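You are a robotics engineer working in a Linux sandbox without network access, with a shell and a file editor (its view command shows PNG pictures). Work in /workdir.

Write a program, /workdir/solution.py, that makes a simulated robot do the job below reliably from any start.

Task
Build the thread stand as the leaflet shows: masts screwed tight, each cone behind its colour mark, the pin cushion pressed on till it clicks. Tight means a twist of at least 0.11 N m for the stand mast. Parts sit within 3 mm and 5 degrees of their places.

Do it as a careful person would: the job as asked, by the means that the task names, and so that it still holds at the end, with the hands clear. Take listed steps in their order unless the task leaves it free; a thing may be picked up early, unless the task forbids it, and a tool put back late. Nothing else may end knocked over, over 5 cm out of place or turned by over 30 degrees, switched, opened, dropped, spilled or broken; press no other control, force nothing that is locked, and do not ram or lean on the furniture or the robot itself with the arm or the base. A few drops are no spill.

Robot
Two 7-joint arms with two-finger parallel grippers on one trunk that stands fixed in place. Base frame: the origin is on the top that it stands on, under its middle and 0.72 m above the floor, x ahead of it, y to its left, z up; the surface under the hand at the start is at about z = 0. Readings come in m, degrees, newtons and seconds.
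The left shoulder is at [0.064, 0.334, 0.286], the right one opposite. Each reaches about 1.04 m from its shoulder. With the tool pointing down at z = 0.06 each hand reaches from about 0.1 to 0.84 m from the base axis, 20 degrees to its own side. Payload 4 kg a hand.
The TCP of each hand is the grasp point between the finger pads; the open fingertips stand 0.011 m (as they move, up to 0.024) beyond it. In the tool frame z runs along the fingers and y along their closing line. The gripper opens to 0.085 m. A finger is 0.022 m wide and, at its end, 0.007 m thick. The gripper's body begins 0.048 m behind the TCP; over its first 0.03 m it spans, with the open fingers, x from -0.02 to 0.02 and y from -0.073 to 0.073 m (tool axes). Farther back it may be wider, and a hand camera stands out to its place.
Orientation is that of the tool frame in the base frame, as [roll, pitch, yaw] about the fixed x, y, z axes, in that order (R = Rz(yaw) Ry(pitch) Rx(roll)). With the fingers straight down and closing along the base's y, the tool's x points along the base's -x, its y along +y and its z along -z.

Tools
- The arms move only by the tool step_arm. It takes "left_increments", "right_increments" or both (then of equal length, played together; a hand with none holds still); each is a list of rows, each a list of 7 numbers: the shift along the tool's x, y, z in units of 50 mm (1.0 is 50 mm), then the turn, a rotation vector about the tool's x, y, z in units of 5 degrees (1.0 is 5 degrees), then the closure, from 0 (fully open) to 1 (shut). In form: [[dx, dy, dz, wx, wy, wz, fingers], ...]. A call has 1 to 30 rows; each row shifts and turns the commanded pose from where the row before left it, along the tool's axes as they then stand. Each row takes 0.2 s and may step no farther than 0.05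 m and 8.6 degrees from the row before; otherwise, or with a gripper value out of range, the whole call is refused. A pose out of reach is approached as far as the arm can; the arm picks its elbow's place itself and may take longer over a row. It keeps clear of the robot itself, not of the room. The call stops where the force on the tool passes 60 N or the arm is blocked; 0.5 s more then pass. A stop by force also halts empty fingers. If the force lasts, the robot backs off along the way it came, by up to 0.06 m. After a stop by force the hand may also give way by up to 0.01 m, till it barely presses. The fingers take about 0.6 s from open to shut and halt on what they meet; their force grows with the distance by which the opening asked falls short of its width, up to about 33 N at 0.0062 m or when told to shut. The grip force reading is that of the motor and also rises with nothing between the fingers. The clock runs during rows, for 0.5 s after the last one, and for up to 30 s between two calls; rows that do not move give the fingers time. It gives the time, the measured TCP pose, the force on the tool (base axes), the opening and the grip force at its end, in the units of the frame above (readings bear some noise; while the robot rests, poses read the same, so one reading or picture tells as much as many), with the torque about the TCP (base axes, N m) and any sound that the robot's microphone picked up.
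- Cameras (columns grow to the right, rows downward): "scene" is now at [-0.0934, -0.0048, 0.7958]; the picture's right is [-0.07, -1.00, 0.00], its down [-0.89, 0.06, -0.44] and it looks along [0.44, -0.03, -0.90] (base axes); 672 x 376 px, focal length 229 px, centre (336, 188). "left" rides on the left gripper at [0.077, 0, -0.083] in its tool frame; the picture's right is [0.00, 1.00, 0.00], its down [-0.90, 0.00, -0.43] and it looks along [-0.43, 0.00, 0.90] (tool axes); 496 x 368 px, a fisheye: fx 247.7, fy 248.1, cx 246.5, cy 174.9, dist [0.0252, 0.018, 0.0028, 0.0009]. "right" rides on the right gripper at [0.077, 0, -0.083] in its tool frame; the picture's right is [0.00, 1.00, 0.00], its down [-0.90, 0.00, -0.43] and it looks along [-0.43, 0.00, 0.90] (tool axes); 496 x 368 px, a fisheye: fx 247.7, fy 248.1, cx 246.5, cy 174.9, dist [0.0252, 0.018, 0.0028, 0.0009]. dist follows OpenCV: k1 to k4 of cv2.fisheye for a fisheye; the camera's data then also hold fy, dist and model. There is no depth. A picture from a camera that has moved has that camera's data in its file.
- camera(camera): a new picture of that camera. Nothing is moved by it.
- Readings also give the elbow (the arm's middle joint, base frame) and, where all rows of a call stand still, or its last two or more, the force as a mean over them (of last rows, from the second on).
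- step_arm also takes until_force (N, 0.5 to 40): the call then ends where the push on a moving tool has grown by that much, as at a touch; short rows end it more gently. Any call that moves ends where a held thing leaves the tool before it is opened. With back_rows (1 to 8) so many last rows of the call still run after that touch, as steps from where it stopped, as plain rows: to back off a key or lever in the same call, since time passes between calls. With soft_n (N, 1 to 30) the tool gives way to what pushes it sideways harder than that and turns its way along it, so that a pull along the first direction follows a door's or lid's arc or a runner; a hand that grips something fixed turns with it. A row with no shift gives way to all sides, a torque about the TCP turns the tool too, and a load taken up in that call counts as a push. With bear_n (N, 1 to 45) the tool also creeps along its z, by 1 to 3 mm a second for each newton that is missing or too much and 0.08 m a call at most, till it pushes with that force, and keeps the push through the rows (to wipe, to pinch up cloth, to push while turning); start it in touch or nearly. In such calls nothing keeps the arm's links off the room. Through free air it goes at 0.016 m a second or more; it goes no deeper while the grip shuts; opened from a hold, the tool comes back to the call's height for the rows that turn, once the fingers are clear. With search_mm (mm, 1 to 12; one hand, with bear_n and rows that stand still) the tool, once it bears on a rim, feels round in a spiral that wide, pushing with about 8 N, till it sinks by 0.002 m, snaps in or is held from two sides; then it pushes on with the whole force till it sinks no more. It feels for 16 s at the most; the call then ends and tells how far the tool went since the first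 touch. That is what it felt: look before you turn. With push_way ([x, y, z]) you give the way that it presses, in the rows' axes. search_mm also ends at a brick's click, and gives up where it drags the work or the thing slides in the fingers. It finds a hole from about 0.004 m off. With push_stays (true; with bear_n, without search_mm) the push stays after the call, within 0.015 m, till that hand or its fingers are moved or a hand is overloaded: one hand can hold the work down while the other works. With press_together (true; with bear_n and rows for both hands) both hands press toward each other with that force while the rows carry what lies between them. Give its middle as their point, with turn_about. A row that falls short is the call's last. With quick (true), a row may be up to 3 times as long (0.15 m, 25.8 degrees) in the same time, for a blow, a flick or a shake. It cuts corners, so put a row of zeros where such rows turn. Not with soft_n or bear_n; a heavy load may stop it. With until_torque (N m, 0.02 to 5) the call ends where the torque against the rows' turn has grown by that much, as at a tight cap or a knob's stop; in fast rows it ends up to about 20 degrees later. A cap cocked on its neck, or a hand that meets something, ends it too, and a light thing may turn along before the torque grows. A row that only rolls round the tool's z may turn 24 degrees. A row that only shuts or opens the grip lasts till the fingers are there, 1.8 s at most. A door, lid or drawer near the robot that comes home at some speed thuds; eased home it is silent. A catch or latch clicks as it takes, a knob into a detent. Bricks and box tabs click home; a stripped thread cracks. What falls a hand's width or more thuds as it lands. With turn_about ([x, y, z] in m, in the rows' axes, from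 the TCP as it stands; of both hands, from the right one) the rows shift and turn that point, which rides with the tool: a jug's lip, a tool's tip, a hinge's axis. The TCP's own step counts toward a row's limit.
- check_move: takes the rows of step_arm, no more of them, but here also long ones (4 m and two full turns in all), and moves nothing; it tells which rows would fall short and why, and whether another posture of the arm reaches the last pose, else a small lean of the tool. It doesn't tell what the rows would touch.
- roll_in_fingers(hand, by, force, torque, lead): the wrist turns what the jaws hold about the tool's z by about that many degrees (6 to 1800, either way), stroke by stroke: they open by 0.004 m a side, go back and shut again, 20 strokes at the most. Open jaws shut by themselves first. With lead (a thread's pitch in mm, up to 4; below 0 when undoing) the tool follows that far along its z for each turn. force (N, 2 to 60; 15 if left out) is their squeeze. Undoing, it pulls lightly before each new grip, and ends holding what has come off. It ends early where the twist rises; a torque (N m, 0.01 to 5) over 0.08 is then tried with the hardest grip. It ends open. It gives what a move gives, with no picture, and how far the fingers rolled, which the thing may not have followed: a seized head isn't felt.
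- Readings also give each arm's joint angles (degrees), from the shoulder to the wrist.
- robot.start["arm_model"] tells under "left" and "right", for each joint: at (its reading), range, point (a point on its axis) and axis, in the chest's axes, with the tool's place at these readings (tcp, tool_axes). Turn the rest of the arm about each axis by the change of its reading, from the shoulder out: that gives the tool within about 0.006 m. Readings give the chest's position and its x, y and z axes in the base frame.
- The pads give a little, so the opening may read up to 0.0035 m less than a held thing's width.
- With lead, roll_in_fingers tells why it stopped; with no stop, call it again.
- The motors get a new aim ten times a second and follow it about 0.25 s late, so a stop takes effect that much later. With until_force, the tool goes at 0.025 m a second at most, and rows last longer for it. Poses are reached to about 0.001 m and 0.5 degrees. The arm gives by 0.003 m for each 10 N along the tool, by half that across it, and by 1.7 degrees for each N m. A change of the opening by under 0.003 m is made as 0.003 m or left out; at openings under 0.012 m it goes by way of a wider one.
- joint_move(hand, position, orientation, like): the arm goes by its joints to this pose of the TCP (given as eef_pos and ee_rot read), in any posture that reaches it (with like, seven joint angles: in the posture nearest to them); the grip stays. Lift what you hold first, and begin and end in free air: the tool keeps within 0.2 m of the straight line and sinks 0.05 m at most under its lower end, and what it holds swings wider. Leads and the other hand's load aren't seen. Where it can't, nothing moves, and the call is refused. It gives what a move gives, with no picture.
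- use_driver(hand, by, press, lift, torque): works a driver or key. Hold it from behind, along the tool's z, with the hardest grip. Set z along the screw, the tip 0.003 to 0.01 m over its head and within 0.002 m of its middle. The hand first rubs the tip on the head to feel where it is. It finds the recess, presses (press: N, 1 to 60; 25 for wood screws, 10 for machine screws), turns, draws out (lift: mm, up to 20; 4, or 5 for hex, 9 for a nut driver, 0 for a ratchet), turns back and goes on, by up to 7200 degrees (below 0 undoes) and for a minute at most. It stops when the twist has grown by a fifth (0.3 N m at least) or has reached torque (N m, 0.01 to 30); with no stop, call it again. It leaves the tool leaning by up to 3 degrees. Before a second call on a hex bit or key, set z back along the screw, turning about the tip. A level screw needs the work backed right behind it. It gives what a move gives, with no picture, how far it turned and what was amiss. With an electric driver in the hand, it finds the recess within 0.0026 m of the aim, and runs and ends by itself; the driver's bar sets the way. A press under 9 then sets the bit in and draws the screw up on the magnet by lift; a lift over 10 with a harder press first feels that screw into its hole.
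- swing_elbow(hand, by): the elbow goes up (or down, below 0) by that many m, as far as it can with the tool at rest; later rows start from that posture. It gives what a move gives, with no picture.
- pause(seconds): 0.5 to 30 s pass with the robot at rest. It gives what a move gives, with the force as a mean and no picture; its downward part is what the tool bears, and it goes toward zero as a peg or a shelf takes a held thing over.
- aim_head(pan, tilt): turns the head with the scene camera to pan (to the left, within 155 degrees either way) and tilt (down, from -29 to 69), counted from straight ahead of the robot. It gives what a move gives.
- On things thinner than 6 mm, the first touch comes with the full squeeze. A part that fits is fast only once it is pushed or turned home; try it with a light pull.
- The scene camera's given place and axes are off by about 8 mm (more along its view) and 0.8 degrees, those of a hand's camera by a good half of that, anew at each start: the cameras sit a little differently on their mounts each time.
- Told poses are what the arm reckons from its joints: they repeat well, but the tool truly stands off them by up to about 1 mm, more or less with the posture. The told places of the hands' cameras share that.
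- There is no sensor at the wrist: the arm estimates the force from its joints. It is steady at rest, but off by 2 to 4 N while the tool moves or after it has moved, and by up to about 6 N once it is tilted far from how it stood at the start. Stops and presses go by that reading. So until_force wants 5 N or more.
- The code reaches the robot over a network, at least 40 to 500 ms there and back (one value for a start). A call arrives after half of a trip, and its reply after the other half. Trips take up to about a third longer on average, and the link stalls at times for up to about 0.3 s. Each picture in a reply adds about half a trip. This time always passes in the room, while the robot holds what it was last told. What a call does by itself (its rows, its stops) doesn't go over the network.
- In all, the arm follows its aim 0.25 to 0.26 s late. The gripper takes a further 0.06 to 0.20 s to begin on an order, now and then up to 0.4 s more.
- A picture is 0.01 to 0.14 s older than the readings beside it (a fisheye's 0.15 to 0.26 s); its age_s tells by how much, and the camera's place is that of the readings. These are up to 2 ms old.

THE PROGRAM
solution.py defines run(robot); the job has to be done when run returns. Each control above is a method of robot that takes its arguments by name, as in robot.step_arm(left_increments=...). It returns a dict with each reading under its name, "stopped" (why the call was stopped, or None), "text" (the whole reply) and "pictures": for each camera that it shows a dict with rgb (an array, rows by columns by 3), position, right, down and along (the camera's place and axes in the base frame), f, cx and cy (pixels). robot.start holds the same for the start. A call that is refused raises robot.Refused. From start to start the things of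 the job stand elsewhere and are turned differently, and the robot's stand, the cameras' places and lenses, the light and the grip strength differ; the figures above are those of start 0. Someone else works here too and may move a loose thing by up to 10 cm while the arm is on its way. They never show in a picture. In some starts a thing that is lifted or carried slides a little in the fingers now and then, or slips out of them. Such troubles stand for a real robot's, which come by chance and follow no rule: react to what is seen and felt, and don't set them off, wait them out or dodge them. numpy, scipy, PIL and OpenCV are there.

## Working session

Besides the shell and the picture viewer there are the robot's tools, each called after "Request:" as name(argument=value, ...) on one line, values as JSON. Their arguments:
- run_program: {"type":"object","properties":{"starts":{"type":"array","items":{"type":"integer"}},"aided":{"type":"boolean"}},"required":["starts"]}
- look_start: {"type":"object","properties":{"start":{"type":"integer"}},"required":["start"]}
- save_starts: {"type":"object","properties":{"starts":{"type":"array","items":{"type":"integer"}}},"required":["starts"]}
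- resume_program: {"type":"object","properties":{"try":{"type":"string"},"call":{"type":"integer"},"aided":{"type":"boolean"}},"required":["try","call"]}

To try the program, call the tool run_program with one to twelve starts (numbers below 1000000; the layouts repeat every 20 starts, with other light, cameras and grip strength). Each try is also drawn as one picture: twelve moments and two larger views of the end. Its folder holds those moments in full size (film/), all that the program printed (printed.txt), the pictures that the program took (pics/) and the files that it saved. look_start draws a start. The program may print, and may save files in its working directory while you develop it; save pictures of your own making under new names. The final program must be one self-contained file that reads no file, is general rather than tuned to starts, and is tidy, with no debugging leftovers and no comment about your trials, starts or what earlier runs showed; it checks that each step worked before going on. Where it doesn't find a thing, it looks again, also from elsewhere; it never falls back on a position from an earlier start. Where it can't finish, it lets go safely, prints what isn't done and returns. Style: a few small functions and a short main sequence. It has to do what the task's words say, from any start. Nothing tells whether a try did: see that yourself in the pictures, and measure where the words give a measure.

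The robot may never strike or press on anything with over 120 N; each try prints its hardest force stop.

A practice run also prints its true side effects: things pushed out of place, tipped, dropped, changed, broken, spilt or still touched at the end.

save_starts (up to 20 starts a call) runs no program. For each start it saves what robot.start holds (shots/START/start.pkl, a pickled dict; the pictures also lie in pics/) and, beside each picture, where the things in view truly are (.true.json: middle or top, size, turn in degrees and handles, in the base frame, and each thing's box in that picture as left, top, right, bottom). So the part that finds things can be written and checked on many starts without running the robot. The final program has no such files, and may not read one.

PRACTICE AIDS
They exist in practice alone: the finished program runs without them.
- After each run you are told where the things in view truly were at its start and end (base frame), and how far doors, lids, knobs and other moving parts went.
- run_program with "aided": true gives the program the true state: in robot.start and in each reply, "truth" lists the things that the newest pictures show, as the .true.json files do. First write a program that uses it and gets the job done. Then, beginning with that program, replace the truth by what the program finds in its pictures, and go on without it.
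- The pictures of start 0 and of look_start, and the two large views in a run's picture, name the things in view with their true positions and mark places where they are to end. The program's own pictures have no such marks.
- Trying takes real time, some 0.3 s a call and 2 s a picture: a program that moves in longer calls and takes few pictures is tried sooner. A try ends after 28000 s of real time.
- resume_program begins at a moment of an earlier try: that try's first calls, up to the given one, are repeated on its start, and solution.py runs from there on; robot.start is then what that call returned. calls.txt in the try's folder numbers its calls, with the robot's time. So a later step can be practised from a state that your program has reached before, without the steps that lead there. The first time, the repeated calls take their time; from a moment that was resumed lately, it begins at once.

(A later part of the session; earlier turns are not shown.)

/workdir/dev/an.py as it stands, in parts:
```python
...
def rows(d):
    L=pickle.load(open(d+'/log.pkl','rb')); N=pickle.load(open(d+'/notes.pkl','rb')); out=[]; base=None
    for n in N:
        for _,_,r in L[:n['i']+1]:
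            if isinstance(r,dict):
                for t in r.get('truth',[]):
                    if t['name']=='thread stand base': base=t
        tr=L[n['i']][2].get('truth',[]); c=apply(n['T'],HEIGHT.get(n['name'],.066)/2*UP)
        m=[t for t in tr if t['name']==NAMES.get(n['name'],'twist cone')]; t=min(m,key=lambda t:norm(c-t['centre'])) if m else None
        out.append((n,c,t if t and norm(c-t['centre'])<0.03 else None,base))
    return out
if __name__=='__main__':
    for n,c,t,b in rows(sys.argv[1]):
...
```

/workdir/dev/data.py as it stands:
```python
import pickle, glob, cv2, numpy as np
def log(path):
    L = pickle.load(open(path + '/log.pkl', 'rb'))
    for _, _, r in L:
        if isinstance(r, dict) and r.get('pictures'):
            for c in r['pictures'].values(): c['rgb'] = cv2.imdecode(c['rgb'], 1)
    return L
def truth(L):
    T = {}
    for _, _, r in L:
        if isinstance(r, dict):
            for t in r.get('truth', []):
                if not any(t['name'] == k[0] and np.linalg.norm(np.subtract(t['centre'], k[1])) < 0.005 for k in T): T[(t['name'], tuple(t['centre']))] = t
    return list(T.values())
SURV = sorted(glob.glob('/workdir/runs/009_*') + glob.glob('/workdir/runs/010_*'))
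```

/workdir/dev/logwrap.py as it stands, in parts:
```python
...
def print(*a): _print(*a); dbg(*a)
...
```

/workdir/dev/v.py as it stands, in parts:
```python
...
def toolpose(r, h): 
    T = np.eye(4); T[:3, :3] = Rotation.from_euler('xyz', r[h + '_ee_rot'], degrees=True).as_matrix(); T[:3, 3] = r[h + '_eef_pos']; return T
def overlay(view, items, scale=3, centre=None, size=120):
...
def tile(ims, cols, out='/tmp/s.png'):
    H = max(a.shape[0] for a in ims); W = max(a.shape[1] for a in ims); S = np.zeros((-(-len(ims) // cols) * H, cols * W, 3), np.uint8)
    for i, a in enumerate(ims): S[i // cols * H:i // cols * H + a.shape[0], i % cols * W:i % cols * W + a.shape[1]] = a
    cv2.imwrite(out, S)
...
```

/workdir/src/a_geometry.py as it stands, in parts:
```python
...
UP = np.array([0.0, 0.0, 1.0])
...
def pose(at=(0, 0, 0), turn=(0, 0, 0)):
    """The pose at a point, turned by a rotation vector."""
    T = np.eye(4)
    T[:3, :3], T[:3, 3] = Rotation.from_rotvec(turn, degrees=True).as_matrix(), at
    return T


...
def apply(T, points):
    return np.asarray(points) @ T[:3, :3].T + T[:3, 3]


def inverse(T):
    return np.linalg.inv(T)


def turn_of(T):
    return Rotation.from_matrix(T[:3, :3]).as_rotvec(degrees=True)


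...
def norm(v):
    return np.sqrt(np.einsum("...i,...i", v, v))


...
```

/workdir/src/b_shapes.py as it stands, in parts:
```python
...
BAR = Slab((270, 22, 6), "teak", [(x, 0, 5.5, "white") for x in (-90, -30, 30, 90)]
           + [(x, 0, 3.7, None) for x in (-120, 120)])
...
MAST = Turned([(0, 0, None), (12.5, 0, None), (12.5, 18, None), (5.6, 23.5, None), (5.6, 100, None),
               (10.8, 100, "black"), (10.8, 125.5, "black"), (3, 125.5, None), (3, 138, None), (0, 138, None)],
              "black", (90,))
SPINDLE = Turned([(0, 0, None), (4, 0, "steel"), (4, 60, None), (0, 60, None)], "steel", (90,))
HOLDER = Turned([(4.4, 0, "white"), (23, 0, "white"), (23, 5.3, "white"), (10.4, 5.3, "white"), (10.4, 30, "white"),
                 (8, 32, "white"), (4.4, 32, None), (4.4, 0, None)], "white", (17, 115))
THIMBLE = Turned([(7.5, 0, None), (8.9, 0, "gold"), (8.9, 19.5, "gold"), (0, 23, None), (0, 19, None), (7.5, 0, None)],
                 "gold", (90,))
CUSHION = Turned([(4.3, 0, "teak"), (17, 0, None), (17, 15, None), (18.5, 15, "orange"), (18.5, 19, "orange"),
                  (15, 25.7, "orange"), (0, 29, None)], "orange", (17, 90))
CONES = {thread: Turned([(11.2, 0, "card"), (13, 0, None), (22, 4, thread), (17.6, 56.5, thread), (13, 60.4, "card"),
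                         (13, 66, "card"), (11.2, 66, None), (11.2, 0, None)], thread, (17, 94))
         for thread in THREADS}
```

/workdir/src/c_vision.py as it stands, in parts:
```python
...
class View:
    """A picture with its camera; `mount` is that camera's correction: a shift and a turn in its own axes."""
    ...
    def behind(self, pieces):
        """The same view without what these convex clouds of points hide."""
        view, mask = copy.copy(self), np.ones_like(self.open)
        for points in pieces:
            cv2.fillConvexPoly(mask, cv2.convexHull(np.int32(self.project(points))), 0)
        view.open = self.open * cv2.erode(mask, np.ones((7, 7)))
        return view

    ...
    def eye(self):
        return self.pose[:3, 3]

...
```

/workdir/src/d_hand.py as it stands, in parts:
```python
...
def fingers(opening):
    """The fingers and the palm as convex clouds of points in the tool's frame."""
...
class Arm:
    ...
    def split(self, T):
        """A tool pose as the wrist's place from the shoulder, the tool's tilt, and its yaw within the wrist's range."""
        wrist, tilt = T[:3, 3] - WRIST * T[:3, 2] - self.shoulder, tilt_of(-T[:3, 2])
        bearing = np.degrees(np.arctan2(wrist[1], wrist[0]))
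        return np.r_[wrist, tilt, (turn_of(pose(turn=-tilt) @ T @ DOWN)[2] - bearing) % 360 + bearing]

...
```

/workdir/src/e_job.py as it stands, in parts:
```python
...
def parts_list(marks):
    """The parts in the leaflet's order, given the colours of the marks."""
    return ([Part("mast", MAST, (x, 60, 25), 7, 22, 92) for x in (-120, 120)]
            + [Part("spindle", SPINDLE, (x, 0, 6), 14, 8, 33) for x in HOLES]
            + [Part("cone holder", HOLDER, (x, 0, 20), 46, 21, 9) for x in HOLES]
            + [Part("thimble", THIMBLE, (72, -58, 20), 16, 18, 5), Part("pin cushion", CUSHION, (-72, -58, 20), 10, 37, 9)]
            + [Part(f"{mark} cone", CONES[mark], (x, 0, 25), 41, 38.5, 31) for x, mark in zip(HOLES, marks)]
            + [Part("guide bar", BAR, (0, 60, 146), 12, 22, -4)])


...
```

View /workdir/runs/012_start11/film.png

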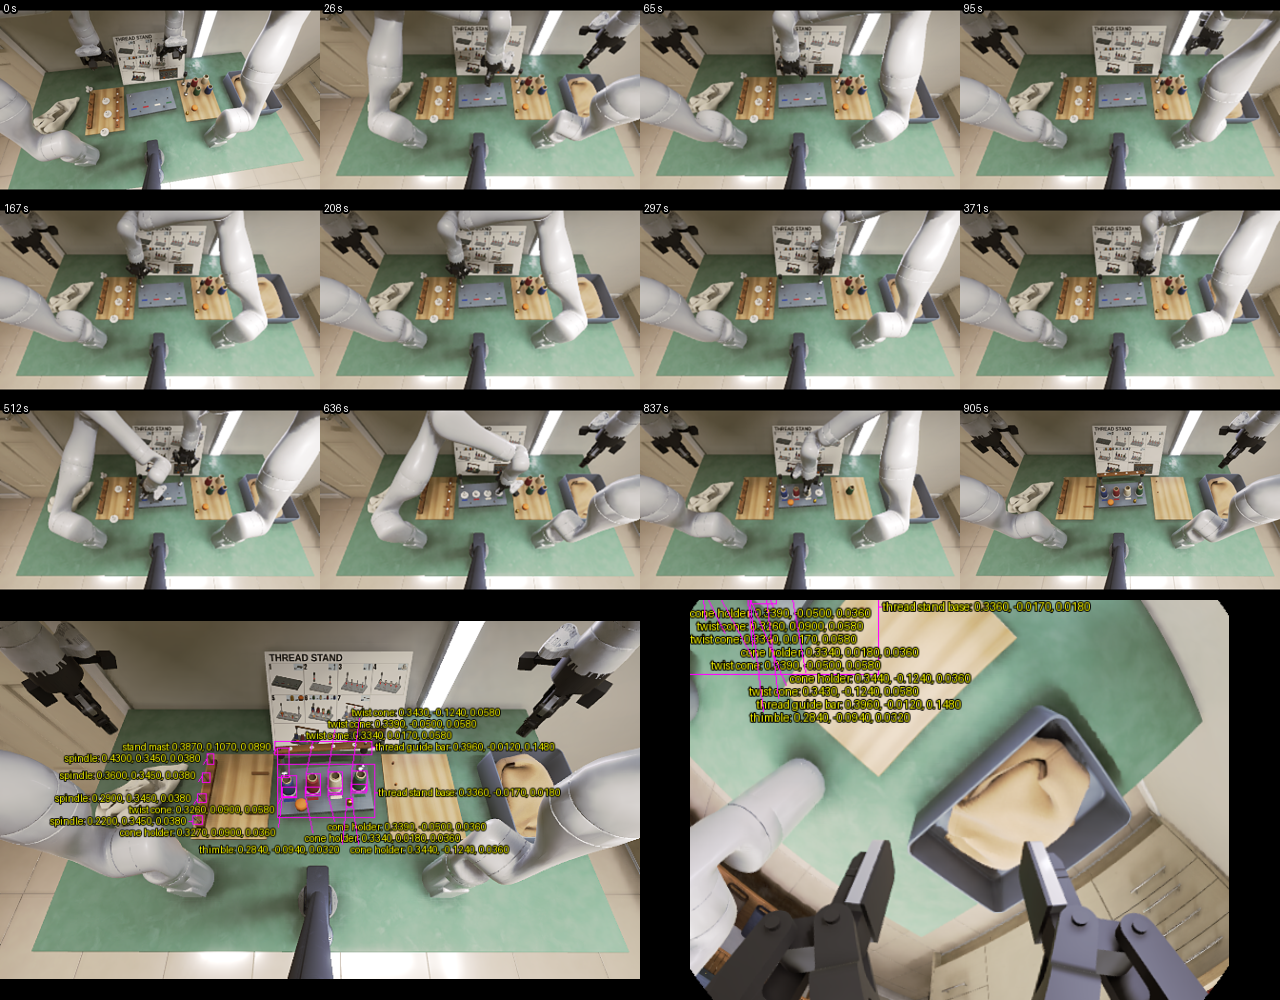

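```bash
cd /workdir && grep -o '([0-9.]*s)$' runs/012_start11/dev.txt | tr -d '(s)' | awk '{s+=$1} END {print s}'; ls -l --time-style=full-iso runs/012_start11 runs/012_start4 | cut -c30-; grep -v option runs/012_start4/dev.txt | tail -42 | cut -c1-290; cat dev/v.py
```

```text
735


8666 1970-01-01 00:00:00.000000000 +0000 calls.txt
3111 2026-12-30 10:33:01.080503366 +0000 dev.txt
4096 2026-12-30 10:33:25.510846055 +0000 film
2269 1970-01-01 00:00:00.000000000 +0000 film.png
3859 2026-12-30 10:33:01.738845052 +0000 log.pkl
1157 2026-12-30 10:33:01.745143151 +0000 notes.pkl
2288 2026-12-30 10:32:57.858780201 +0000 pics
 168 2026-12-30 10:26:29.266828498 +0000 printed.txt
0378 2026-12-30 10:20:08.699341296 +0000 solution.py



4388 1970-01-01 00:00:00.000000000 +0000 calls.txt
1906 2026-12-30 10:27:33.318831200 +0000 dev.txt
4096 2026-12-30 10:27:45.050831695 +0000 film
3853 1970-01-01 00:00:00.000000000 +0000 film.png
5035 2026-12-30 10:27:33.766831219 +0000 log.pkl
9487 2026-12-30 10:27:33.774313648 +0000 notes.pkl
4096 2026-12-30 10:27:25.266593053 +0000 pics
1877 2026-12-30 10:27:33.774313648 +0000 printed.txt
0378 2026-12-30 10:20:08.624177412 +0000 solution.py
   off [-0.63  0.33 -0.  ]
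   #195 step_arm left t=547.5 [0.192, -0.147, 0.0857] [179.9, 20.5, -163.3] F[0.4, 0.3, 0.0] T[-0.3, 0.0, 0.01] o=0.008 g=28.6 j=[55, 60, -61, 90, 68, 83, 30] {'left_increments': 3}   (1.6s)
   off [ 0.68  0.52 -0.  ]
   #196 step_arm left t=549.1 [0.1931, -0.1457, 0.0869] [179.9, 20.5, -163.3] F[0.6, 0.6, 0.0] T[-0.33, 0.08, 0.03] o=0.008 g=28.7 j=[54, 60, -61, 91, 68, 83, 30] {'left_increments': 3}   (1.5s)
   off [-0.42 -0.78 -0.  ]
   #197 step_arm left t=550.6 [0.1922, -0.1469, 0.0865] [179.9, 20.5, -163.4] F[0.8, 0.9, 0.0] T[-0.29, 0.22, -0.07] o=0.008 g=28.4 j=[55, 60, -61, 90, 68, 83, 30] {'left_increments': 3}   (1.7s)
   #198 step_arm left t=552.9 [0.1922, -0.1471, 0.0794] [179.9, 20.5, -163.4] F[0.6, 0.5, 1.0] T[-0.22, 0.1, -0.01] o=0.008 g=28.7 j=[55, 60, -61, 91, 68, 82, 30] {'left_increments': 13, 'until_force': 6} stopped in row 6 (left hand): the force on the tool changed by as much as was asked; 
   insert spindle short 13.5 [0.6 0.5 1. ]
   #199 camera left  (1.1s)
   #200 step_arm left t=555.1 [0.1922, -0.147, 0.0855] [179.9, 20.5, -163.3] F[0.9, 0.7, -0.9] T[-0.21, 0.03, 0.01] o=0.008 g=28.6 j=[55, 60, -61, 90, 68, 82, 31] {'left_increments': 3}   (1.9s)
   #201 camera left  (1.0s)
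   align spindle score [0.14] [0.53] hold change [-0.5 -0.3 -1.2] [ 0.1  0.2 -0. ] off [-0.1   0.05 18.49] base z 0.0
   #202 step_arm left t=557.5 [0.1924, -0.147, 0.0878] [179.7, 20.0, -163.4] F[0.8, 0.3, -1.3] T[-0.18, 0.04, 0.02] o=0.008 g=28.9 j=[54, 60, -61, 90, 67, 82, 31] {'left_increments': 3}   (1.9s)
   #203 camera left  (1.0s)
   align spindle score [0.13] [0.53] hold change [-0.2  0.1  0.3] [-0.   0.3 -0. ] off [-0.23  0.16 20.92] base z 0.1
   off [ 0.23 -0.16 -0.  ]
   #204 step_arm left t=560.6 [0.1927, -0.1471, 0.0795] [179.7, 20.0, -163.4] F[1.2, 0.7, -0.1] T[-0.34, 0.09, 0.06] o=0.008 g=29.0 j=[55, 60, -61, 90, 68, 82, 31] {'left_increments': 13, 'until_force': 6} stopped in row 7 (left hand): the force on the tool changed by as much as was asked;
   insert spindle short 12.6 [ 1.2  0.7 -0.1]
   #205 camera left  (0.9s)
   #206 step_arm left t=562.8 [0.1925, -0.147, 0.0865] [179.7, 20.0, -163.4] F[1.6, -0.1, -1.6] T[-0.17, 0.1, 0.11] o=0.008 g=28.4 j=[54, 59, -61, 90, 67, 82, 31] {'left_increments': 3}   (1.5s)
   #207 camera left  (0.8s)
   align spindle score [0.13] [0.53] hold change [-0.  -0.1 -0.2] [ 0. -0. -0.] off [-0.15  0.21 19.53] base z 0.0
   #208 step_arm left t=565.1 [0.1924, -0.1468, 0.0875] [-179.8, 19.9, -163.3] F[1.8, -0.5, -1.2] T[-0.08, 0.07, 0.1] o=0.008 g=28.2 j=[54, 59, -61, 91, 67, 82, 31] {'left_increments': 3}   (1.4s)
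   #209 camera left  (0.9s)
   align spindle score [0.13] [0.53] hold change [ 0.4  0.1 -3.3] [ 0.1 -1.2 -0. ] off [-0.51 -0.32 17.06] base z 0.1
   #210 step_arm left t=567.4 [0.1915, -0.1471, 0.0903] [179.8, 21.3, -163.4] F[2.1, -0.6, -0.7] T[-0.12, 0.01, 0.14] o=0.008 g=29.1 j=[56, 59, -60, 90, 67, 83, 31] {'left_increments': 3}   (1.4s)
   #211 camera left  (0.8s)
   align spindle score [0.11] [0.52] hold change [0.1 0.3 2. ] [ 0.1  0.4 -0. ] off [-0.1  -0.06 22.09] base z 0.2
   off [ 0.1   0.06 -0.  ]
   #212 step_arm left t=570.7 [0.1921, -0.1473, 0.079] [179.8, 21.3, -163.4] F[1.2, -0.1, 0.6] T[-0.2, -0.03, 0.09] o=0.008 g=29.6 j=[56, 60, -60, 90, 68, 82, 30] {'left_increments': 13, 'until_force': 6} stopped in row 8 (left hand): the force on the tool changed by as much as was asked; 
   insert spindle short 10.8 [ 1.2 -0.1  0.6]
   #213 camera left  (0.9s)
   #214 step_arm left t=573.1 [0.1918, -0.1472, 0.0886] [179.8, 21.3, -163.4] F[1.7, 0.4, -1.4] T[-0.14, 0.09, 0.04] o=0.008 g=28.7 j=[56, 59, -60, 90, 67, 83, 31] {'left_increments': 4}   (1.7s)
Not done: the spindle does not go on its seat
   #215 step_arm left t=574.5 [0.1917, -0.1471, 0.0884] [179.8, 21.3, -163.4] F[1.7, 0.4, -1.1] T[-0.14, 0.09, 0.03] o=0.0256 g=0.0 j=[56, 59, -60, 90, 67, 83, 31] {'left_increments': 1}   (1.1s)
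   #216 step_arm left t=576.6 [0.1917, -0.147, 0.1686] [179.8, 21.3, -163.4] F[0.4, 0.3, -1.4] T[-0.23, -0.11, -0.02] o=0.0256 g=0.1 j=[55, 52, -64, 86, 61, 90, 37] {'left_increments': 6}   (1.5s)
==  cone holder
   #217 step_arm left t=578.6 [0.1917, -0.1466, 0.2904] [179.9, 21.2, -163.4] F[2.3, -0.6, -0.8] T[-0.22, 0.12, -0.07] o=0.0256 g=0.0 j=[55, 45, -68, 73, 56, 102, 47] {'left_increments': 30}  ['left hand out of reach, approached as far as the arm can: row 4 (row 4: the arm would meet the o
   #218 step_arm left t=579.7 [0.1915, -0.1468, 0.2898] [179.8, 21.3, -163.4] F[2.2, -0.7, -0.8] T[-0.22, 0.11, -0.06] o=0.0256 g=0.1 j=[55, 45, -68, 73, 56, 102, 47] {'left_increments': 5}  ['left hand out of reach, approached as far as the arm can: row 1 (row 1: the arm would meet the ot
Not done: the left arm did not get where it should
   #219 step_arm left t=581.1 [0.1915, -0.1468, 0.2899] [179.8, 21.3, -163.4] F[2.1, -0.7, -0.8] T[-0.21, 0.09, -0.06] o=0.0395 g=0.1 j=[55, 45, -68, 73, 56, 102, 47] {'left_increments': 1}   (0.7s)
   #220 step_arm left t=582.3 [0.1915, -0.1468, 0.2898] [179.8, 21.3, -163.4] F[2.2, -0.6, -0.8] T[-0.24, 0.12, -0.06] o=0.0395 g=0.1 j=[55, 45, -68, 73, 56, 102, 47] {'left_increments': 7}  ['left hand out of reach, approached as far as the arm can: row 1 (row 1: the arm would meet the ot
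import sys, glob, time
sys.path.insert(0, '/workdir/dev')
from data import *
exec(''.join(open(f).read() for f in sorted(glob.glob('/workdir/src/[a-d]_*.py'))))
np.set_printoptions(precision=2, suppress=True, linewidth=220)
def toolpose(r, h): 
    T = np.eye(4); T[:3, :3] = Rotation.from_euler('xyz', r[h + '_ee_rot'], degrees=True).as_matrix(); T[:3, 3] = r[h + '_eef_pos']; return T
def overlay(view, items, scale=3, centre=None, size=120):
    im = cv2.resize(np.ascontiguousarray(view.picture['rgb'][:, :, ::-1]), None, fx=scale, fy=scale, interpolation=cv2.INTER_CUBIC)
    m = cv2.resize(view.open, None, fx=scale, fy=scale) < 0.5; im[m, 0] = np.minimum(im[m, 0].astype(int) + 60, 255)
    for shape, T in items:
        _, uv, _, n, spots, _ = sight(view, shape, T)
        for u, d in zip((uv + 0.5) * scale - 0.5, n):
            t = np.array([d[1], -d[0]]) * 1.5
            cv2.line(im, tuple(np.int32((u - t) * 16)), tuple(np.int32((u + t) * 16)), (255, 0, 255), 1, cv2.LINE_AA, 4)
    if centre is not None:
        u = (view.project(centre) + 0.5) * scale; im = cv2.getRectSubPix(im, (size * scale, size * scale), tuple(map(float, np.round(u))))
    return im[::-1, ::-1].copy() if 'dist' in view.picture else im
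def tile(ims, cols, out='/tmp/s.png'):
    H = max(a.shape[0] for a in ims); W = max(a.shape[1] for a in ims); S = np.zeros((-(-len(ims) // cols) * H, cols * W, 3), np.uint8)
    for i, a in enumerate(ims): S[i // cols * H:i // cols * H + a.shape[0], i % cols * W:i % cols * W + a.shape[1]] = a
    cv2.imwrite(out, S)
def views_of(L):
    mounts = {n: np.zeros(6) for n in ('left', 'right', 'scene')}; V = []; last = L[0][2]
    for i, (name, k, r) in enumerate(L):
        if isinstance(r, str): continue
        if 'left_eef_pos' in r: last = r
        if name == 'camera':
            h = k['camera']
            v = View(r['pictures'][h], mounts[h]).behind([apply(toolpose(last, h), b) for b in fingers(last[h + '_opening'])] if h != 'scene' else ())
            v.name, v.i, v.truth = h, i, r.get('truth', [])
            if h != 'scene': v.tool, v.opening = toolpose(last, h), last[h + '_opening']
            V.append(v)
    return V
def truepose(t, shape): return pose((*t['centre'][:2], t['foot_top_z'][0]), t['yaw'] * UP)
```

```bash
cd /workdir && cat > dev/nv.py <<'E'
"""nv.py RUN what name [size scale cols max] : overlays of notes"""
import sys; from v import *
def shape_of(n):
    return {'mast':MAST,'spindle':SPINDLE,'cone holder':HOLDER,'thimble':THIMBLE,'pin cushion':CUSHION,'guide bar':BAR}.get(n) or CONES[n.split()[0]]
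def load(d):
    L=log(d) if False else pickle.load(open(d+'/log.pkl','rb')); N=pickle.load(open(d+'/notes.pkl','rb'))
    return L,N
def view_at(L,n):
    i=n['i']
    while L[i][0]!='camera': i-=1
    h=L[i][1]['camera']; p=dict(L[i][2]['pictures'][h]); p['rgb']=cv2.imdecode(p['rgb'],1)
    j=i
    while isinstance(L[j][2],str) or 'left_eef_pos' not in L[j][2]: j-=1
    v=View(p,n['mount'].copy()); v.tool=toolpose(L[j][2],h); v.opening=L[j][2][h+'_opening']
    w=v.behind([apply(v.tool,b) for b in fingers(v.opening)]); w.truth=L[i][2].get('truth',[]); w.i=i
    return w
if __name__=='__main__':
    a=sys.argv; size,scale,cols,mx=[int(x) for x in (a[4:]+['100','3','4','8'][len(a[4:]):])]
    ims=[]
    for d in a[1].split(','):
        L,N=load('/workdir/runs/'+d)
        for n in N:
            if n['what'] in a[2].split(',') and any(x in n['name'] for x in a[3].split(',')):
                v=view_at(L,n); s=shape_of(n['name']); c=apply(n['T'],s.height/2*UP)
                im=overlay(v,[(s,n['T'])],scale,c,size); cv2.putText(im,'%d %s'%(v.i,n['what']),(3,12),0,0.4,(0,255,255)); ims.append(im)
    tile(ims[:mx],cols)
E
cd dev; export OMP_NUM_THREADS=1; python3 nv.py 012_start11,012_start4 sharpen spindle 100 3 4 8; grep -m1 'would meet' ../runs/012_start4/dev.txt | cut -c200-700; grep -v '^   #' ../runs/012_start4/dev.txt | grep -v 'off \[[^]]*\]$' | tail -n +16 | cut -c1-170
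```

```text
hand out of reach, approached as far as the arm can: row 4 (row 4: the arm would meet the other arm; short by 0.008 m and 0.0 degrees)'] (1.3s)
==  mast
      option left 0 0.98 0.28
      option right 0 0.56 0.31
      option right -10 0.11 0.26
   sharpen mast 0.48 [-0.2 -0.2 -0.2] [0. 0. 0.]
   align mast score [0.38] [0.6] hold change [ 0.8 -1.1 -0.5] [ 0.4 -0.2 -0. ] off [-0.27 -1.22 18.82] base z 0.5
   align mast score [0.39] [0.6] hold change [ 0.1 -0.1  0. ] [ 0.  -0.2  0. ] off [ 0.51  0.57 12.35] base z 0.7
   insert mast short -1.2 [-0.5 -0.8  1.7]
   check mast [0.44] [-0.9  0.1 -1.5] [-0.1 -0.3  0. ]
   screw right 30 120 1.7348398413038155
   check mast [0.42] [ 1.  -0.5 -2.1] [ 0.2  0.  -0. ]
   stroke 0 0.03 -0.04
   stroke 1 -0.14 -0.1
   stroke 2 0.05 0.04
   stroke 3 0.01 -0.09
   stroke 4 -0.09 0.0
   stroke 5 -0.04 -0.06
   stroke 6 0.09 -0.11
   check mast [0.44] [-1.2  0.  -0.5] [ 0.1 -0.3 -0. ]
==  mast
      option left 0 2.27 0.32
      option right 0 0.18 0.3
      option right -10 0.07 0.11
   sharpen mast 0.45 [-0.5 -0.1 -0.1] [ 0. -0.  0.]
   align mast score [0.25] [0.59] hold change [ 0.  -1.5 -0.1] [ 0.1 -0.1 -0. ] off [ 0.17 -0.79 18.68] base z -0.0
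   align mast score [0.26] [0.58] hold change [-0.   0.3 -0.5] [ 0.1 -0.2  0. ] off [ 0.3  -0.24 12.38] base z 0.0
   insert mast short -1.2 [-0.3 -2.4 -2.5]
   check mast [0.39] [-0.4 -0.9 -2. ] [ 0.1 -0.1  0. ]
   screw right 10 120 1.7330100911314812
   check mast [0.41] [ 0.5 -0.7 -1.7] [ 0.1  0.2 -0. ]
   stroke 0 0.0 -0.12
   stroke 1 -0.06 -0.03
   stroke 2 -0.01 -0.08
   stroke 3 0.01 0.02
   stroke 4 -0.11 -0.15
   stroke 5 -0.03 -0.07
   stroke 6 0.05 0.04
   stroke 7 -0.06 -0.04
   stroke 8 -0.01 0.0
   stroke 9 -0.15 -0.13
   stroke 10 -0.1 -0.07
   stroke 11 0.01 -0.05
   stroke 12 0.2 0.0
   check mast [0.51] [-0.7  0.4 -2.3] [-0.1 -0.4  0. ]
==  spindle
      option right 0 14.81 7.01
      option right -10 3.85 1.74
      option right -20 1.8 1.54
      option left -30 1.84 0.73
   sharpen spindle 0.12 [-1.  -0.7  0. ] [0. 0. 0.]
Not done: the spindle is not where it was
==  spindle
      option right -10 2.81 0.84
      option right 10 1.48 1.24
      option left -20 0.96 0.55
   sharpen spindle 0.05 [ 1.  -0.2 -0. ] [ 0. -0.  0.]
Not done: the spindle is not where it was
==  spindle
      option left 0 4.06 0.55
      option left -10 0.97 0.78
      option left -20 0.65 0.99
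   sharpen spindle 0.07 [-6.9  0.3  0. ] [0. 0. 0.]
Not done: the spindle is not where it was
==  spindle
      option left 0 1.41 6.9
      option left -10 0.7 2.17
      option left 10 1.68 3.71
      option left -20 0.61 1.02
   sharpen spindle 0.18 [-1.2 -3.2 -0. ] [0. 0. 0.]
   align spindle score [0.12] [0.55] hold change [-0.  -1.8 -0.9] [ 0.2 -0.6 -0.1] off [-3.23  0.17 26.9 ] base z 0.1
   align spindle score [0.16] [0.53] hold change [ 0.1 -0.3  0.5] [ 0.1 -0.2 -0. ] off [ 0.23  0.77 19.63] base z 0.1
   insert spindle short 13.5 [0.6 0.5 1. ]
   align spindle score [0.14] [0.53] hold change [-0.5 -0.3 -1.2] [ 0.1  0.2 -0. ] off [-0.1   0.05 18.49] base z 0.0
   align spindle score [0.13] [0.53] hold change [-0.2  0.1  0.3] [-0.   0.3 -0. ] off [-0.23  0.16 20.92] base z 0.1
   insert spindle short 12.6 [ 1.2  0.7 -0.1]
   align spindle score [0.13] [0.53] hold change [-0.  -0.1 -0.2] [ 0. -0. -0.] off [-0.15  0.21 19.53] base z 0.0
   align spindle score [0.13] [0.53] hold change [ 0.4  0.1 -3.3] [ 0.1 -1.2 -0. ] off [-0.51 -0.32 17.06] base z 0.1
   align spindle score [0.11] [0.52] hold change [0.1 0.3 2. ] [ 0.1  0.4 -0. ] off [-0.1  -0.06 22.09] base z 0.2
   insert spindle short 10.8 [ 1.2 -0.1  0.6]
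Not done: the spindle does not go on its seat
==  cone holder
      option right 0 1.36 7.04
      option right -10 1.28 2.35
      option right 10 1.33 4.66
      option right -20 1.1 1.63
      option right 20 1.08 4.17
      option left -30 0.89 1.2
Not done: the left arm did not get where it should
```

View /tmp/s.png

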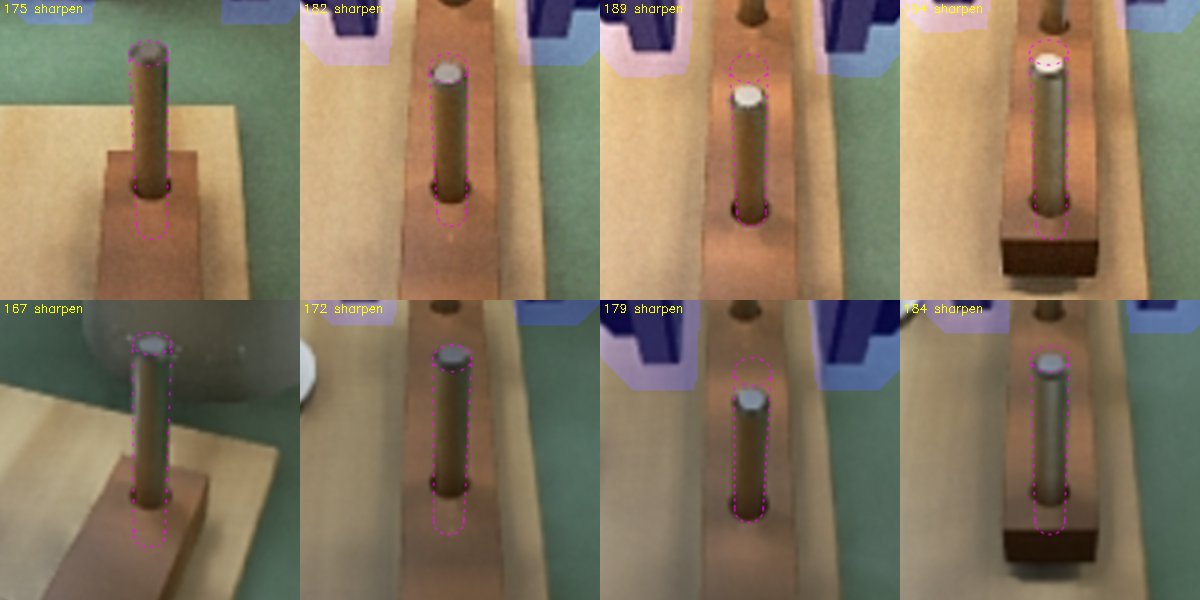

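```bash
cd /workdir/dev; export OMP_NUM_THREADS=1; grep -A24 -m1 '   screw right' ../runs/012_start4/dev.txt | tail -19 | cut -c1-150; python3 nv.py 012_start11 inserted holder,thimble,cushion,cone,bar 150 2 4 12
```

```text
   #73 step_arm right t=200.2 [0.2342, 0.09, 0.141] [180.0, -0.1, 126.7] F[-0.8, -2.1, 1.9] T[0.35, -0.1, 0.0] o=0.0405 g=0.0 j=[28, 52, -72, 98, 53, 
   #74 step_arm right t=205.5 [0.2324, 0.0913, 0.1412] [-179.9, -0.1, 6.3] F[-0.1, 3.0, 0.0] T[-0.02, -0.11, 0.03] o=0.0217 g=28.7 j=[40, 38, -43, 98,
   #75 step_arm right t=206.8 [0.2324, 0.09, 0.1422] [-179.9, -0.1, 6.8] F[-0.8, -0.9, 0.9] T[-0.04, -0.1, -0.04] o=0.0304 g=0.1 j=[40, 38, -44, 98, 3
   stroke 0 0.03 -0.04
   #76 step_arm right t=211.1 [0.2337, 0.0907, 0.1422] [-179.9, 0.2, 126.6] F[-2.3, -0.9, 1.1] T[0.04, -0.34, 0.05] o=0.0304 g=0.0 j=[28, 52, -71, 97,
   #77 step_arm right t=216.5 [0.2324, 0.0914, 0.1423] [-179.9, 0.2, 6.8] F[-2.9, 0.8, -0.9] T[0.42, -0.12, -0.14] o=0.022 g=28.8 j=[40, 38, -43, 98, 
   #78 step_arm right t=218.2 [0.2332, 0.0904, 0.1419] [-179.9, 0.2, 6.7] F[-0.8, -1.3, -0.9] T[0.21, -0.11, -0.1] o=0.0304 g=0.0 j=[40, 38, -43, 98, 
   stroke 1 -0.14 -0.1
   #79 step_arm right t=222.7 [0.2329, 0.0908, 0.1414] [-179.8, 0.3, 126.9] F[-0.5, -1.2, 1.1] T[0.2, -0.17, -0.09] o=0.0304 g=0.0 j=[29, 52, -71, 97,
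   #80 step_arm right t=228.0 [0.2319, 0.0912, 0.1415] [-179.9, 0.1, 6.5] F[-5.4, 4.3, 1.0] T[0.0, -0.36, 0.05] o=0.0217 g=28.6 j=[40, 38, -44, 98, 30
   #81 step_arm right t=229.8 [0.2321, 0.0913, 0.1415] [-180.0, 0.1, 6.5] F[-1.0, -2.0, 0.9] T[0.19, -0.07, 0.04] o=0.0304 g=0.0 j=[40, 38, -44, 98, 3
   stroke 2 0.05 0.04
   #82 step_arm right t=234.4 [0.235, 0.0882, 0.1417] [179.8, -0.1, 127.0] F[-1.7, -2.0, 0.9] T[0.17, -0.23, -0.03] o=0.0304 g=0.1 j=[28, 52, -72, 98,
   #83 step_arm right t=239.8 [0.2319, 0.0913, 0.1418] [-180.0, 0.1, 6.5] F[-2.1, 0.4, 0.2] T[0.22, 0.06, 0.01] o=0.0217 g=28.6 j=[40, 38, -44, 98, 30
   #84 step_arm right t=241.1 [0.2332, 0.0903, 0.1421] [-180.0, 0.1, 6.5] F[-1.1, -1.7, -1.2] T[0.21, -0.12, -0.09] o=0.0304 g=0.1 j=[40, 38, -44, 98,
   stroke 3 0.01 -0.09
   #85 step_arm right t=245.7 [0.2334, 0.0905, 0.1422] [179.9, 0.2, 127.0] F[-0.8, -1.6, 1.2] T[0.11, -0.09, -0.04] o=0.0304 g=0.0 j=[28, 52, -72, 97,
   #86 step_arm right t=251.0 [0.2324, 0.0914, 0.1418] [-179.9, 0.1, 6.9] F[-1.2, 2.5, -0.1] T[0.15, -0.21, -0.09] o=0.022 g=28.4 j=[40, 38, -43, 98, 
   #87 step_arm right t=252.3 [0.2333, 0.0897, 0.1413] [180.0, 0.1, 6.9] F[-1.1, -1.4, 1.1] T[0.26, -0.07, 0.0] o=0.0304 g=0.2 j=[40, 38, -43, 98, 30,
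```

View /tmp/s.png

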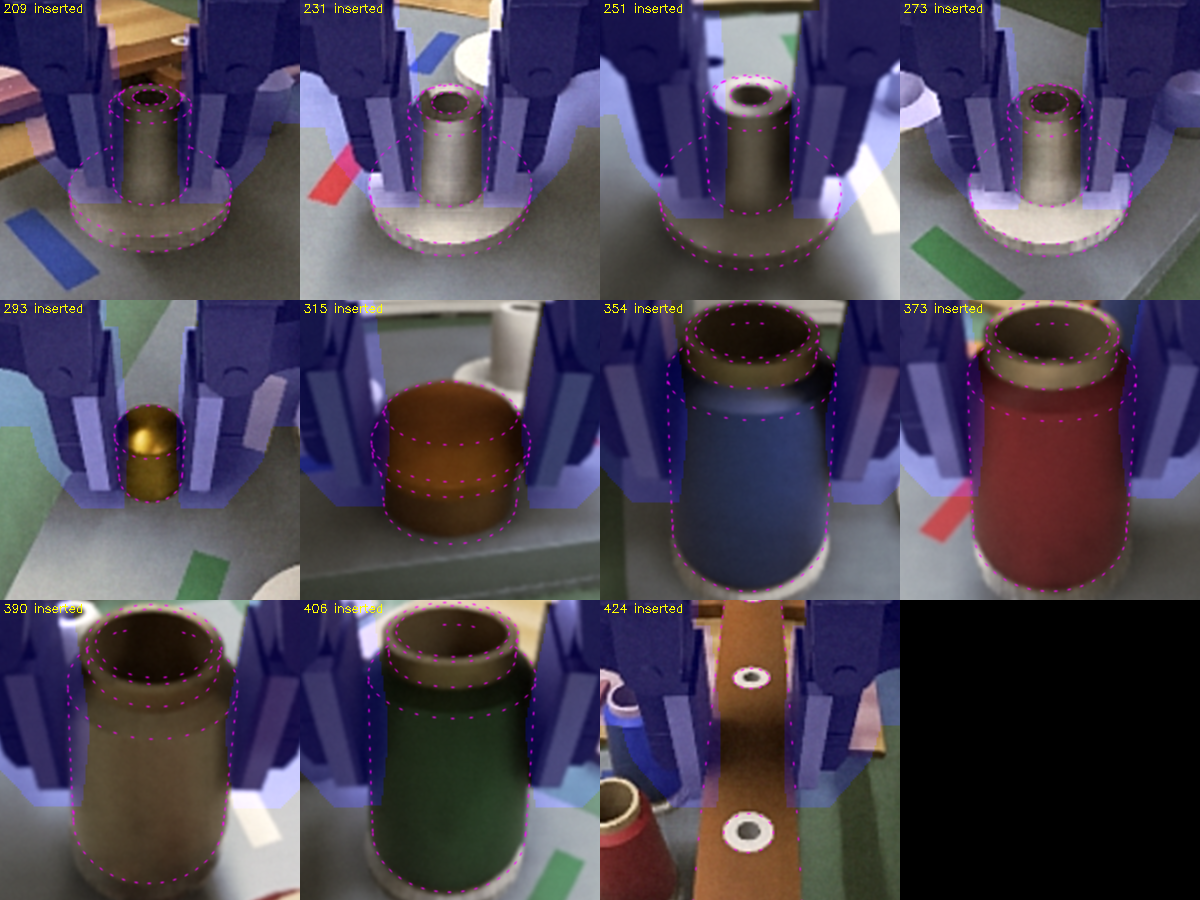

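```bash
cd /workdir/dev; export OMP_NUM_THREADS=1; cat > t10.py <<'E'
import sys; from v import *
L=pickle.load(open('/workdir/runs/'+sys.argv[1]+'/log.pkl','rb')); h=sys.argv[2]; lo,hi=int(sys.argv[3]),int(sys.argv[4])
cmd=None; last=toolpose(L[0][2],h)
for i,(n,k,r) in enumerate(L):
    if isinstance(r,str) or 'left_eef_pos' not in r: continue
    T=toolpose(r,h)
    if n=='step_arm' and h+'_increments' in k:
        M=np.eye(4)
        for row in k[h+'_increments']: M=M@pose(np.array(row[:3])*0.05,np.array(row[3:6])*5)
        cmd=(last if cmd is None else cmd)@M; a=last@M
        if lo<=i<hi: print(i,len(k[h+'_increments']),'move %5.1f'%(norm(M[:3,3])*1e3),'vs meas',((T-a)[:3,3]*1e3).round(1),turn_of(T@inverse(a)).round(1),' vs cmd',((T-cmd)[:3,3]*1e3).round(1),turn_of(T@inverse(cmd)).round(1),'STOP' if r['stopped'] else '',r[h+'_opening'])
        if r['stopped']: cmd=None
    elif n=='joint_move' and k['hand']==h: cmd=None
    last=T
E
python3 t10.py 012_start11 right 19 100
```

```text
27 24 move 507.6 vs meas [ 0.7  0.8 -0.5] [-0.2  0.4 -0.1]  vs cmd [ 0.7  0.8 -0.5] [-0.2  0.4 -0.1]  0.0852
29 16 move  93.0 vs meas [-0.  -0.1 -0.3] [ 0.3 -0.1 -0.3]  vs cmd [ 0.7  0.8 -0.5] [ 0.1  0.2 -0.4]  0.0852
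31 16 move  92.2 vs meas [-0.7 -0.8  0.2] [-0.   0.1  0.1]  vs cmd [ 0.5 -0.  -0.2] [ 0.1  0.3 -0.3]  0.0852
33 16 move  91.4 vs meas [0.2 0.5 0.6] [-0.2 -0.3  0.2]  vs cmd [0.4 0.5 0.3] [-0.2  0.1 -0.1]  0.0852
35 13 move  96.9 vs meas [ 0.5 -0.1 -0.5] [0.3 0.1 0.1]  vs cmd [0.8 0.5 0.1] [0.1 0.2 0. ]  0.0852
37 13 move 184.3 vs meas [-1.3 -0.5  0.8] [-0.1 -0.1 -0.3]  vs cmd [-0.6  0.1  0.2] [ 0.   0.1 -0.3]  0.0852
39 11 move 158.7 vs meas [ 0.7 -0.3 -0.1] [-0.2  0.2  0.2]  vs cmd [0.1 0.6 0.4] [-0.2  0.3 -0.1]  0.0852
41 19 move  27.9 vs meas [-0.4 -0.1 -0.3] [ 0.1 -0.1  0. ]  vs cmd [-0.2  0.5 -0. ] [-0.1  0.2 -0.1]  0.0852
43 11 move 161.5 vs meas [ 0.4 -0.6 -0.2] [ 0.1  0.2 -0. ]  vs cmd [ 0.1 -0.3 -0.6] [ 0.   0.4 -0.1]  0.0852
45 14 move 130.4 vs meas [-0.3  0.2 -0.1] [ 0.2 -0.2  0.1]  vs cmd [-0.   0.  -0.1] [0.2 0.2 0. ]  0.0852
47 7 move   0.4 vs meas [-0.2  0.3 -0.1] [-0.3  0.3 -0.4]  vs cmd [-0.2  0.3 -0.2] [-0.   0.5 -0.4]  0.0852
49 1 move   0.0 vs meas [-0.1  0.  -0.1] [-0. -0. -0.]  vs cmd [-0.1  0.  -0.1] [-0. -0. -0.]  0.0396
50 17 move 278.7 vs meas [ 0.1 -0.4  0.4] [-0.3  0.   0. ]  vs cmd [-0.  -0.4  0.3] [-0.3  0.   0. ]  0.0396
52 3 move  12.5 vs meas [ 0.8 -0.2 -0.7] [ 0.2 -0.1  0. ]  vs cmd [ 0.7 -0.7 -0.4] [-0.1 -0.   0. ]  0.0396
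53 11 move  51.6 vs meas [-0.7 -0.4  0.2] [ 0.2  0.  -0. ]  vs cmd [ 0.  -1.2 -0.2] [0.1 0.  0. ]  0.0396
54 1 move   0.0 vs meas [ 0.   0.  -0.4] [-0.3 -0.1 -0. ]  vs cmd [ 0.  -1.2 -0.6] [-0.2 -0.   0. ]  0.0216
55 6 move  30.0 vs meas [0.4 0.  0.8] [-0. -0.  0.]  vs cmd [ 0.4 -1.1  0.2] [-0.2 -0.   0. ]  0.0216
56 17 move 355.8 vs meas [ 1.3  0.2 -0.1] [ 0.1 -0.1 -0.1]  vs cmd [ 1.7 -0.9 -1.1] [-0.1 -0.1 -0.1]  0.0216
58 3 move   5.8 vs meas [-1.  -0.2  0.4] [ 0.1 -0.2  0. ]  vs cmd [ 0.7 -1.1 -0.8] [ 0.  -0.3 -0.1]  0.0216
60 9 move  18.0 vs meas [ 0.6 -0.8  3.4] [ 0.   0.2 -0. ]  vs cmd [ 1.4 -1.9  2.6] [ 0.  -0.1 -0.1] STOP 0.0216
62 1 move   0.0 vs meas [-0.2  1.1  0.1] [-0. -0. -0.]  vs cmd [-0.2  1.1  0.1] [-0. -0. -0.]  0.0405
63 7 move  65.2 vs meas [-0.3 -0.3  0.3] [ 0.1 -0.1 -0. ]  vs cmd [-0.5  0.8  0.4] [ 0.1 -0.1 -0. ]  0.0405
65 1 move   0.0 vs meas [ 0.   0.  -0.3] [-0.1  0.1  0. ]  vs cmd [-0.5  0.8  0.1] [-0.  0.  0.]  0.0405
66 15 move   2.7 vs meas [ 0.4  0.2 -0.2] [-0.2 -0.1 -0. ]  vs cmd [-0.1  1.  -0.1] [-0.2 -0.1 -0. ]  0.0405
68 3 move  11.8 vs meas [-0.8  0.4 -0.1] [-0.2 -0.1  0. ]  vs cmd [-0.9  1.4 -0.2] [-0.4 -0.2  0. ]  0.0405
69 11 move  53.9 vs meas [ 0.4 -0.6 -0.2] [ 0.2 -0.   0. ]  vs cmd [-0.3  0.4 -0.3] [-0.1 -0.2  0.1]  0.0405
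70 22 move   0.8 vs meas [-1.4 -0.5  0.4] [-0.  -0.1  0. ]  vs cmd [-1.7 -0.1  0.1] [-0.2 -0.3  0.1]  0.0216
71 1 move   0.0 vs meas [1.5 0.7 0.1] [ 0.  0. -0.]  vs cmd [-0.2  0.6  0.2] [-0.2 -0.3  0.1]  0.0303
72 17 move   0.3 vs meas [-0.1  0.3  0.5] [ 0.1  0.4 -0.1]  vs cmd [-0.3  1.   0.7] [-0.1  0.1  0.1]  0.0303
73 22 move   1.0 vs meas [-1.1 -0.5  0.5] [ 0.1 -0.  -0.1]  vs cmd [-1.3  0.5  1.2] [0.  0.1 0. ]  0.0216
74 1 move   0.0 vs meas [ 1.3 -0.2 -0.1] [-0.   0.  -0.1]  vs cmd [-0.   0.3  1.1] [ 0.   0.1 -0.1]  0.0303
75 18 move   0.7 vs meas [-0.3  0.2  0.1] [-0.1  0.1  0.3]  vs cmd [-0.3  0.5  1.3] [-0.1  0.1  0.3]  0.0303
76 22 move   0.6 vs meas [-1.5 -0.4  0. ] [ 0.1  0.2 -0.1]  vs cmd [-1.8  0.1  1.3] [-0.   0.3  0.2]  0.0216
77 1 move   0.0 vs meas [1.6 0.3 1. ] [ 0.1 -0.3 -0.2]  vs cmd [-0.2  0.4  2.3] [0.1 0.  0. ]  0.0303
78 18 move   0.6 vs meas [ 0.3 -0.2 -0.1] [-0.1  0.2 -0.1]  vs cmd [0.1 0.2 2.2] [-0.   0.2 -0.1]  0.0303
79 22 move   0.5 vs meas [-1.6 -0.7 -0.1] [0.1 0.1 0.3]  vs cmd [-1.4 -0.5  2.1] [0.1 0.3 0.3]  0.0219
80 1 move   0.0 vs meas [1.8 0.1 0.3] [-0.  0. -0.]  vs cmd [ 0.4 -0.4  2.4] [0.1 0.3 0.3]  0.0303
81 17 move   0.7 vs meas [ 0.  -0.1 -0.4] [-0.4 -0.3 -0.1]  vs cmd [ 0.4 -0.5  2.1] [-0.3 -0.   0.2]  0.0303
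82 22 move   0.1 vs meas [-1.5 -0.4  0.3] [ 0.1 -0.   0.1]  vs cmd [-1.1 -0.8  2.4] [-0.2 -0.   0.4]  0.0216
83 1 move   0.0 vs meas [ 1.  -0.2  0.2] [-0.   0.  -0.1]  vs cmd [-0.1 -1.   2.6] [-0.2 -0.   0.3]  0.0303
84 17 move   0.8 vs meas [0.2 0.1 0.4] [ 0.1 -0.1  0. ]  vs cmd [ 0.1 -0.9  3. ] [-0.1 -0.1  0.3]  0.0303
85 22 move   0.9 vs meas [-1.2 -0.5  0.3] [ 0.1  0.1 -0.1]  vs cmd [-1.  -1.4  3.3] [0.  0.  0.3]  0.0219
86 1 move   0.0 vs meas [1.3 0.1 0. ] [-0.   0.  -0.1]  vs cmd [ 0.3 -1.3  3.3] [0.  0.  0.2]  0.0303
87 18 move   0.4 vs meas [-0.4  0.1  0. ] [ 0.  -0.1 -0.2]  vs cmd [-0.1 -1.2  3.4] [ 0.1 -0.1  0. ]  0.0303
88 22 move   0.6 vs meas [-0.5 -0.7  0.2] [-0.1  0.3  0. ]  vs cmd [-0.6 -1.9  3.6] [-0.   0.2  0.1]  0.0219
89 1 move   0.0 vs meas [1.  0.3 0.1] [ 0.1 -0.  -0. ]  vs cmd [ 0.4 -1.6  3.7] [0.1 0.2 0.1]  0.0303
90 17 move   0.7 vs meas [ 0.  -0.5 -0.3] [-0.1 -0.3  0.2]  vs cmd [ 0.4 -2.1  3.4] [-0.  -0.1  0.3]  0.0303
91 22 move   0.5 vs meas [-1.2 -0.4 -0.1] [0.1 0.3 0. ]  vs cmd [-0.7 -2.5  3.3] [0.1 0.2 0.4]  0.0216
92 1 move   0.0 vs meas [1.2 0.8 1.3] [-0.  0.  0.]  vs cmd [ 0.5 -1.7  4.6] [0.1 0.2 0.4]  0.0303
93 17 move   0.9 vs meas [ 0.3 -0.1 -1.2] [-0.  -0.2 -0.4]  vs cmd [ 0.8 -1.7  3.5] [0.1 0.  0. ]  0.0303
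94 22 move   0.8 vs meas [-0.7 -0.5  0.1] [0.1 0.3 0.6]  vs cmd [ 0.1 -2.2  3.6] [0.2 0.3 0.7]  0.0219
95 1 move   0.0 vs meas [ 1.1  1.2 -0.2] [ 0.  -0.  -0.5]  vs cmd [ 1.2 -1.   3.4] [0.2 0.3 0.2]  0.0303
96 17 move   1.0 vs meas [-0.2 -1.  -0.1] [-0.1 -0.   0.2]  vs cmd [ 1.  -2.   3.3] [0.1 0.3 0.4]  0.0303
97 22 move   1.1 vs meas [-1.  -0.2  0.2] [-0.1  0.  -0.4]  vs cmd [ 0.1 -2.2  3.5] [0.  0.3 0.1]  0.0219
98 1 move   0.0 vs meas [ 0.   0.9 -0.2] [ 0.  0. -0.]  vs cmd [ 0.1 -1.3  3.3] [0.  0.3 0.1]  0.0303
99 18 move   1.3 vs meas [ 1.  -0.5  0. ] [ 0.1 -0.2 -0.1]  vs cmd [ 1.1 -1.8  3.3] [0.1 0.1 0. ]  0.0303
```

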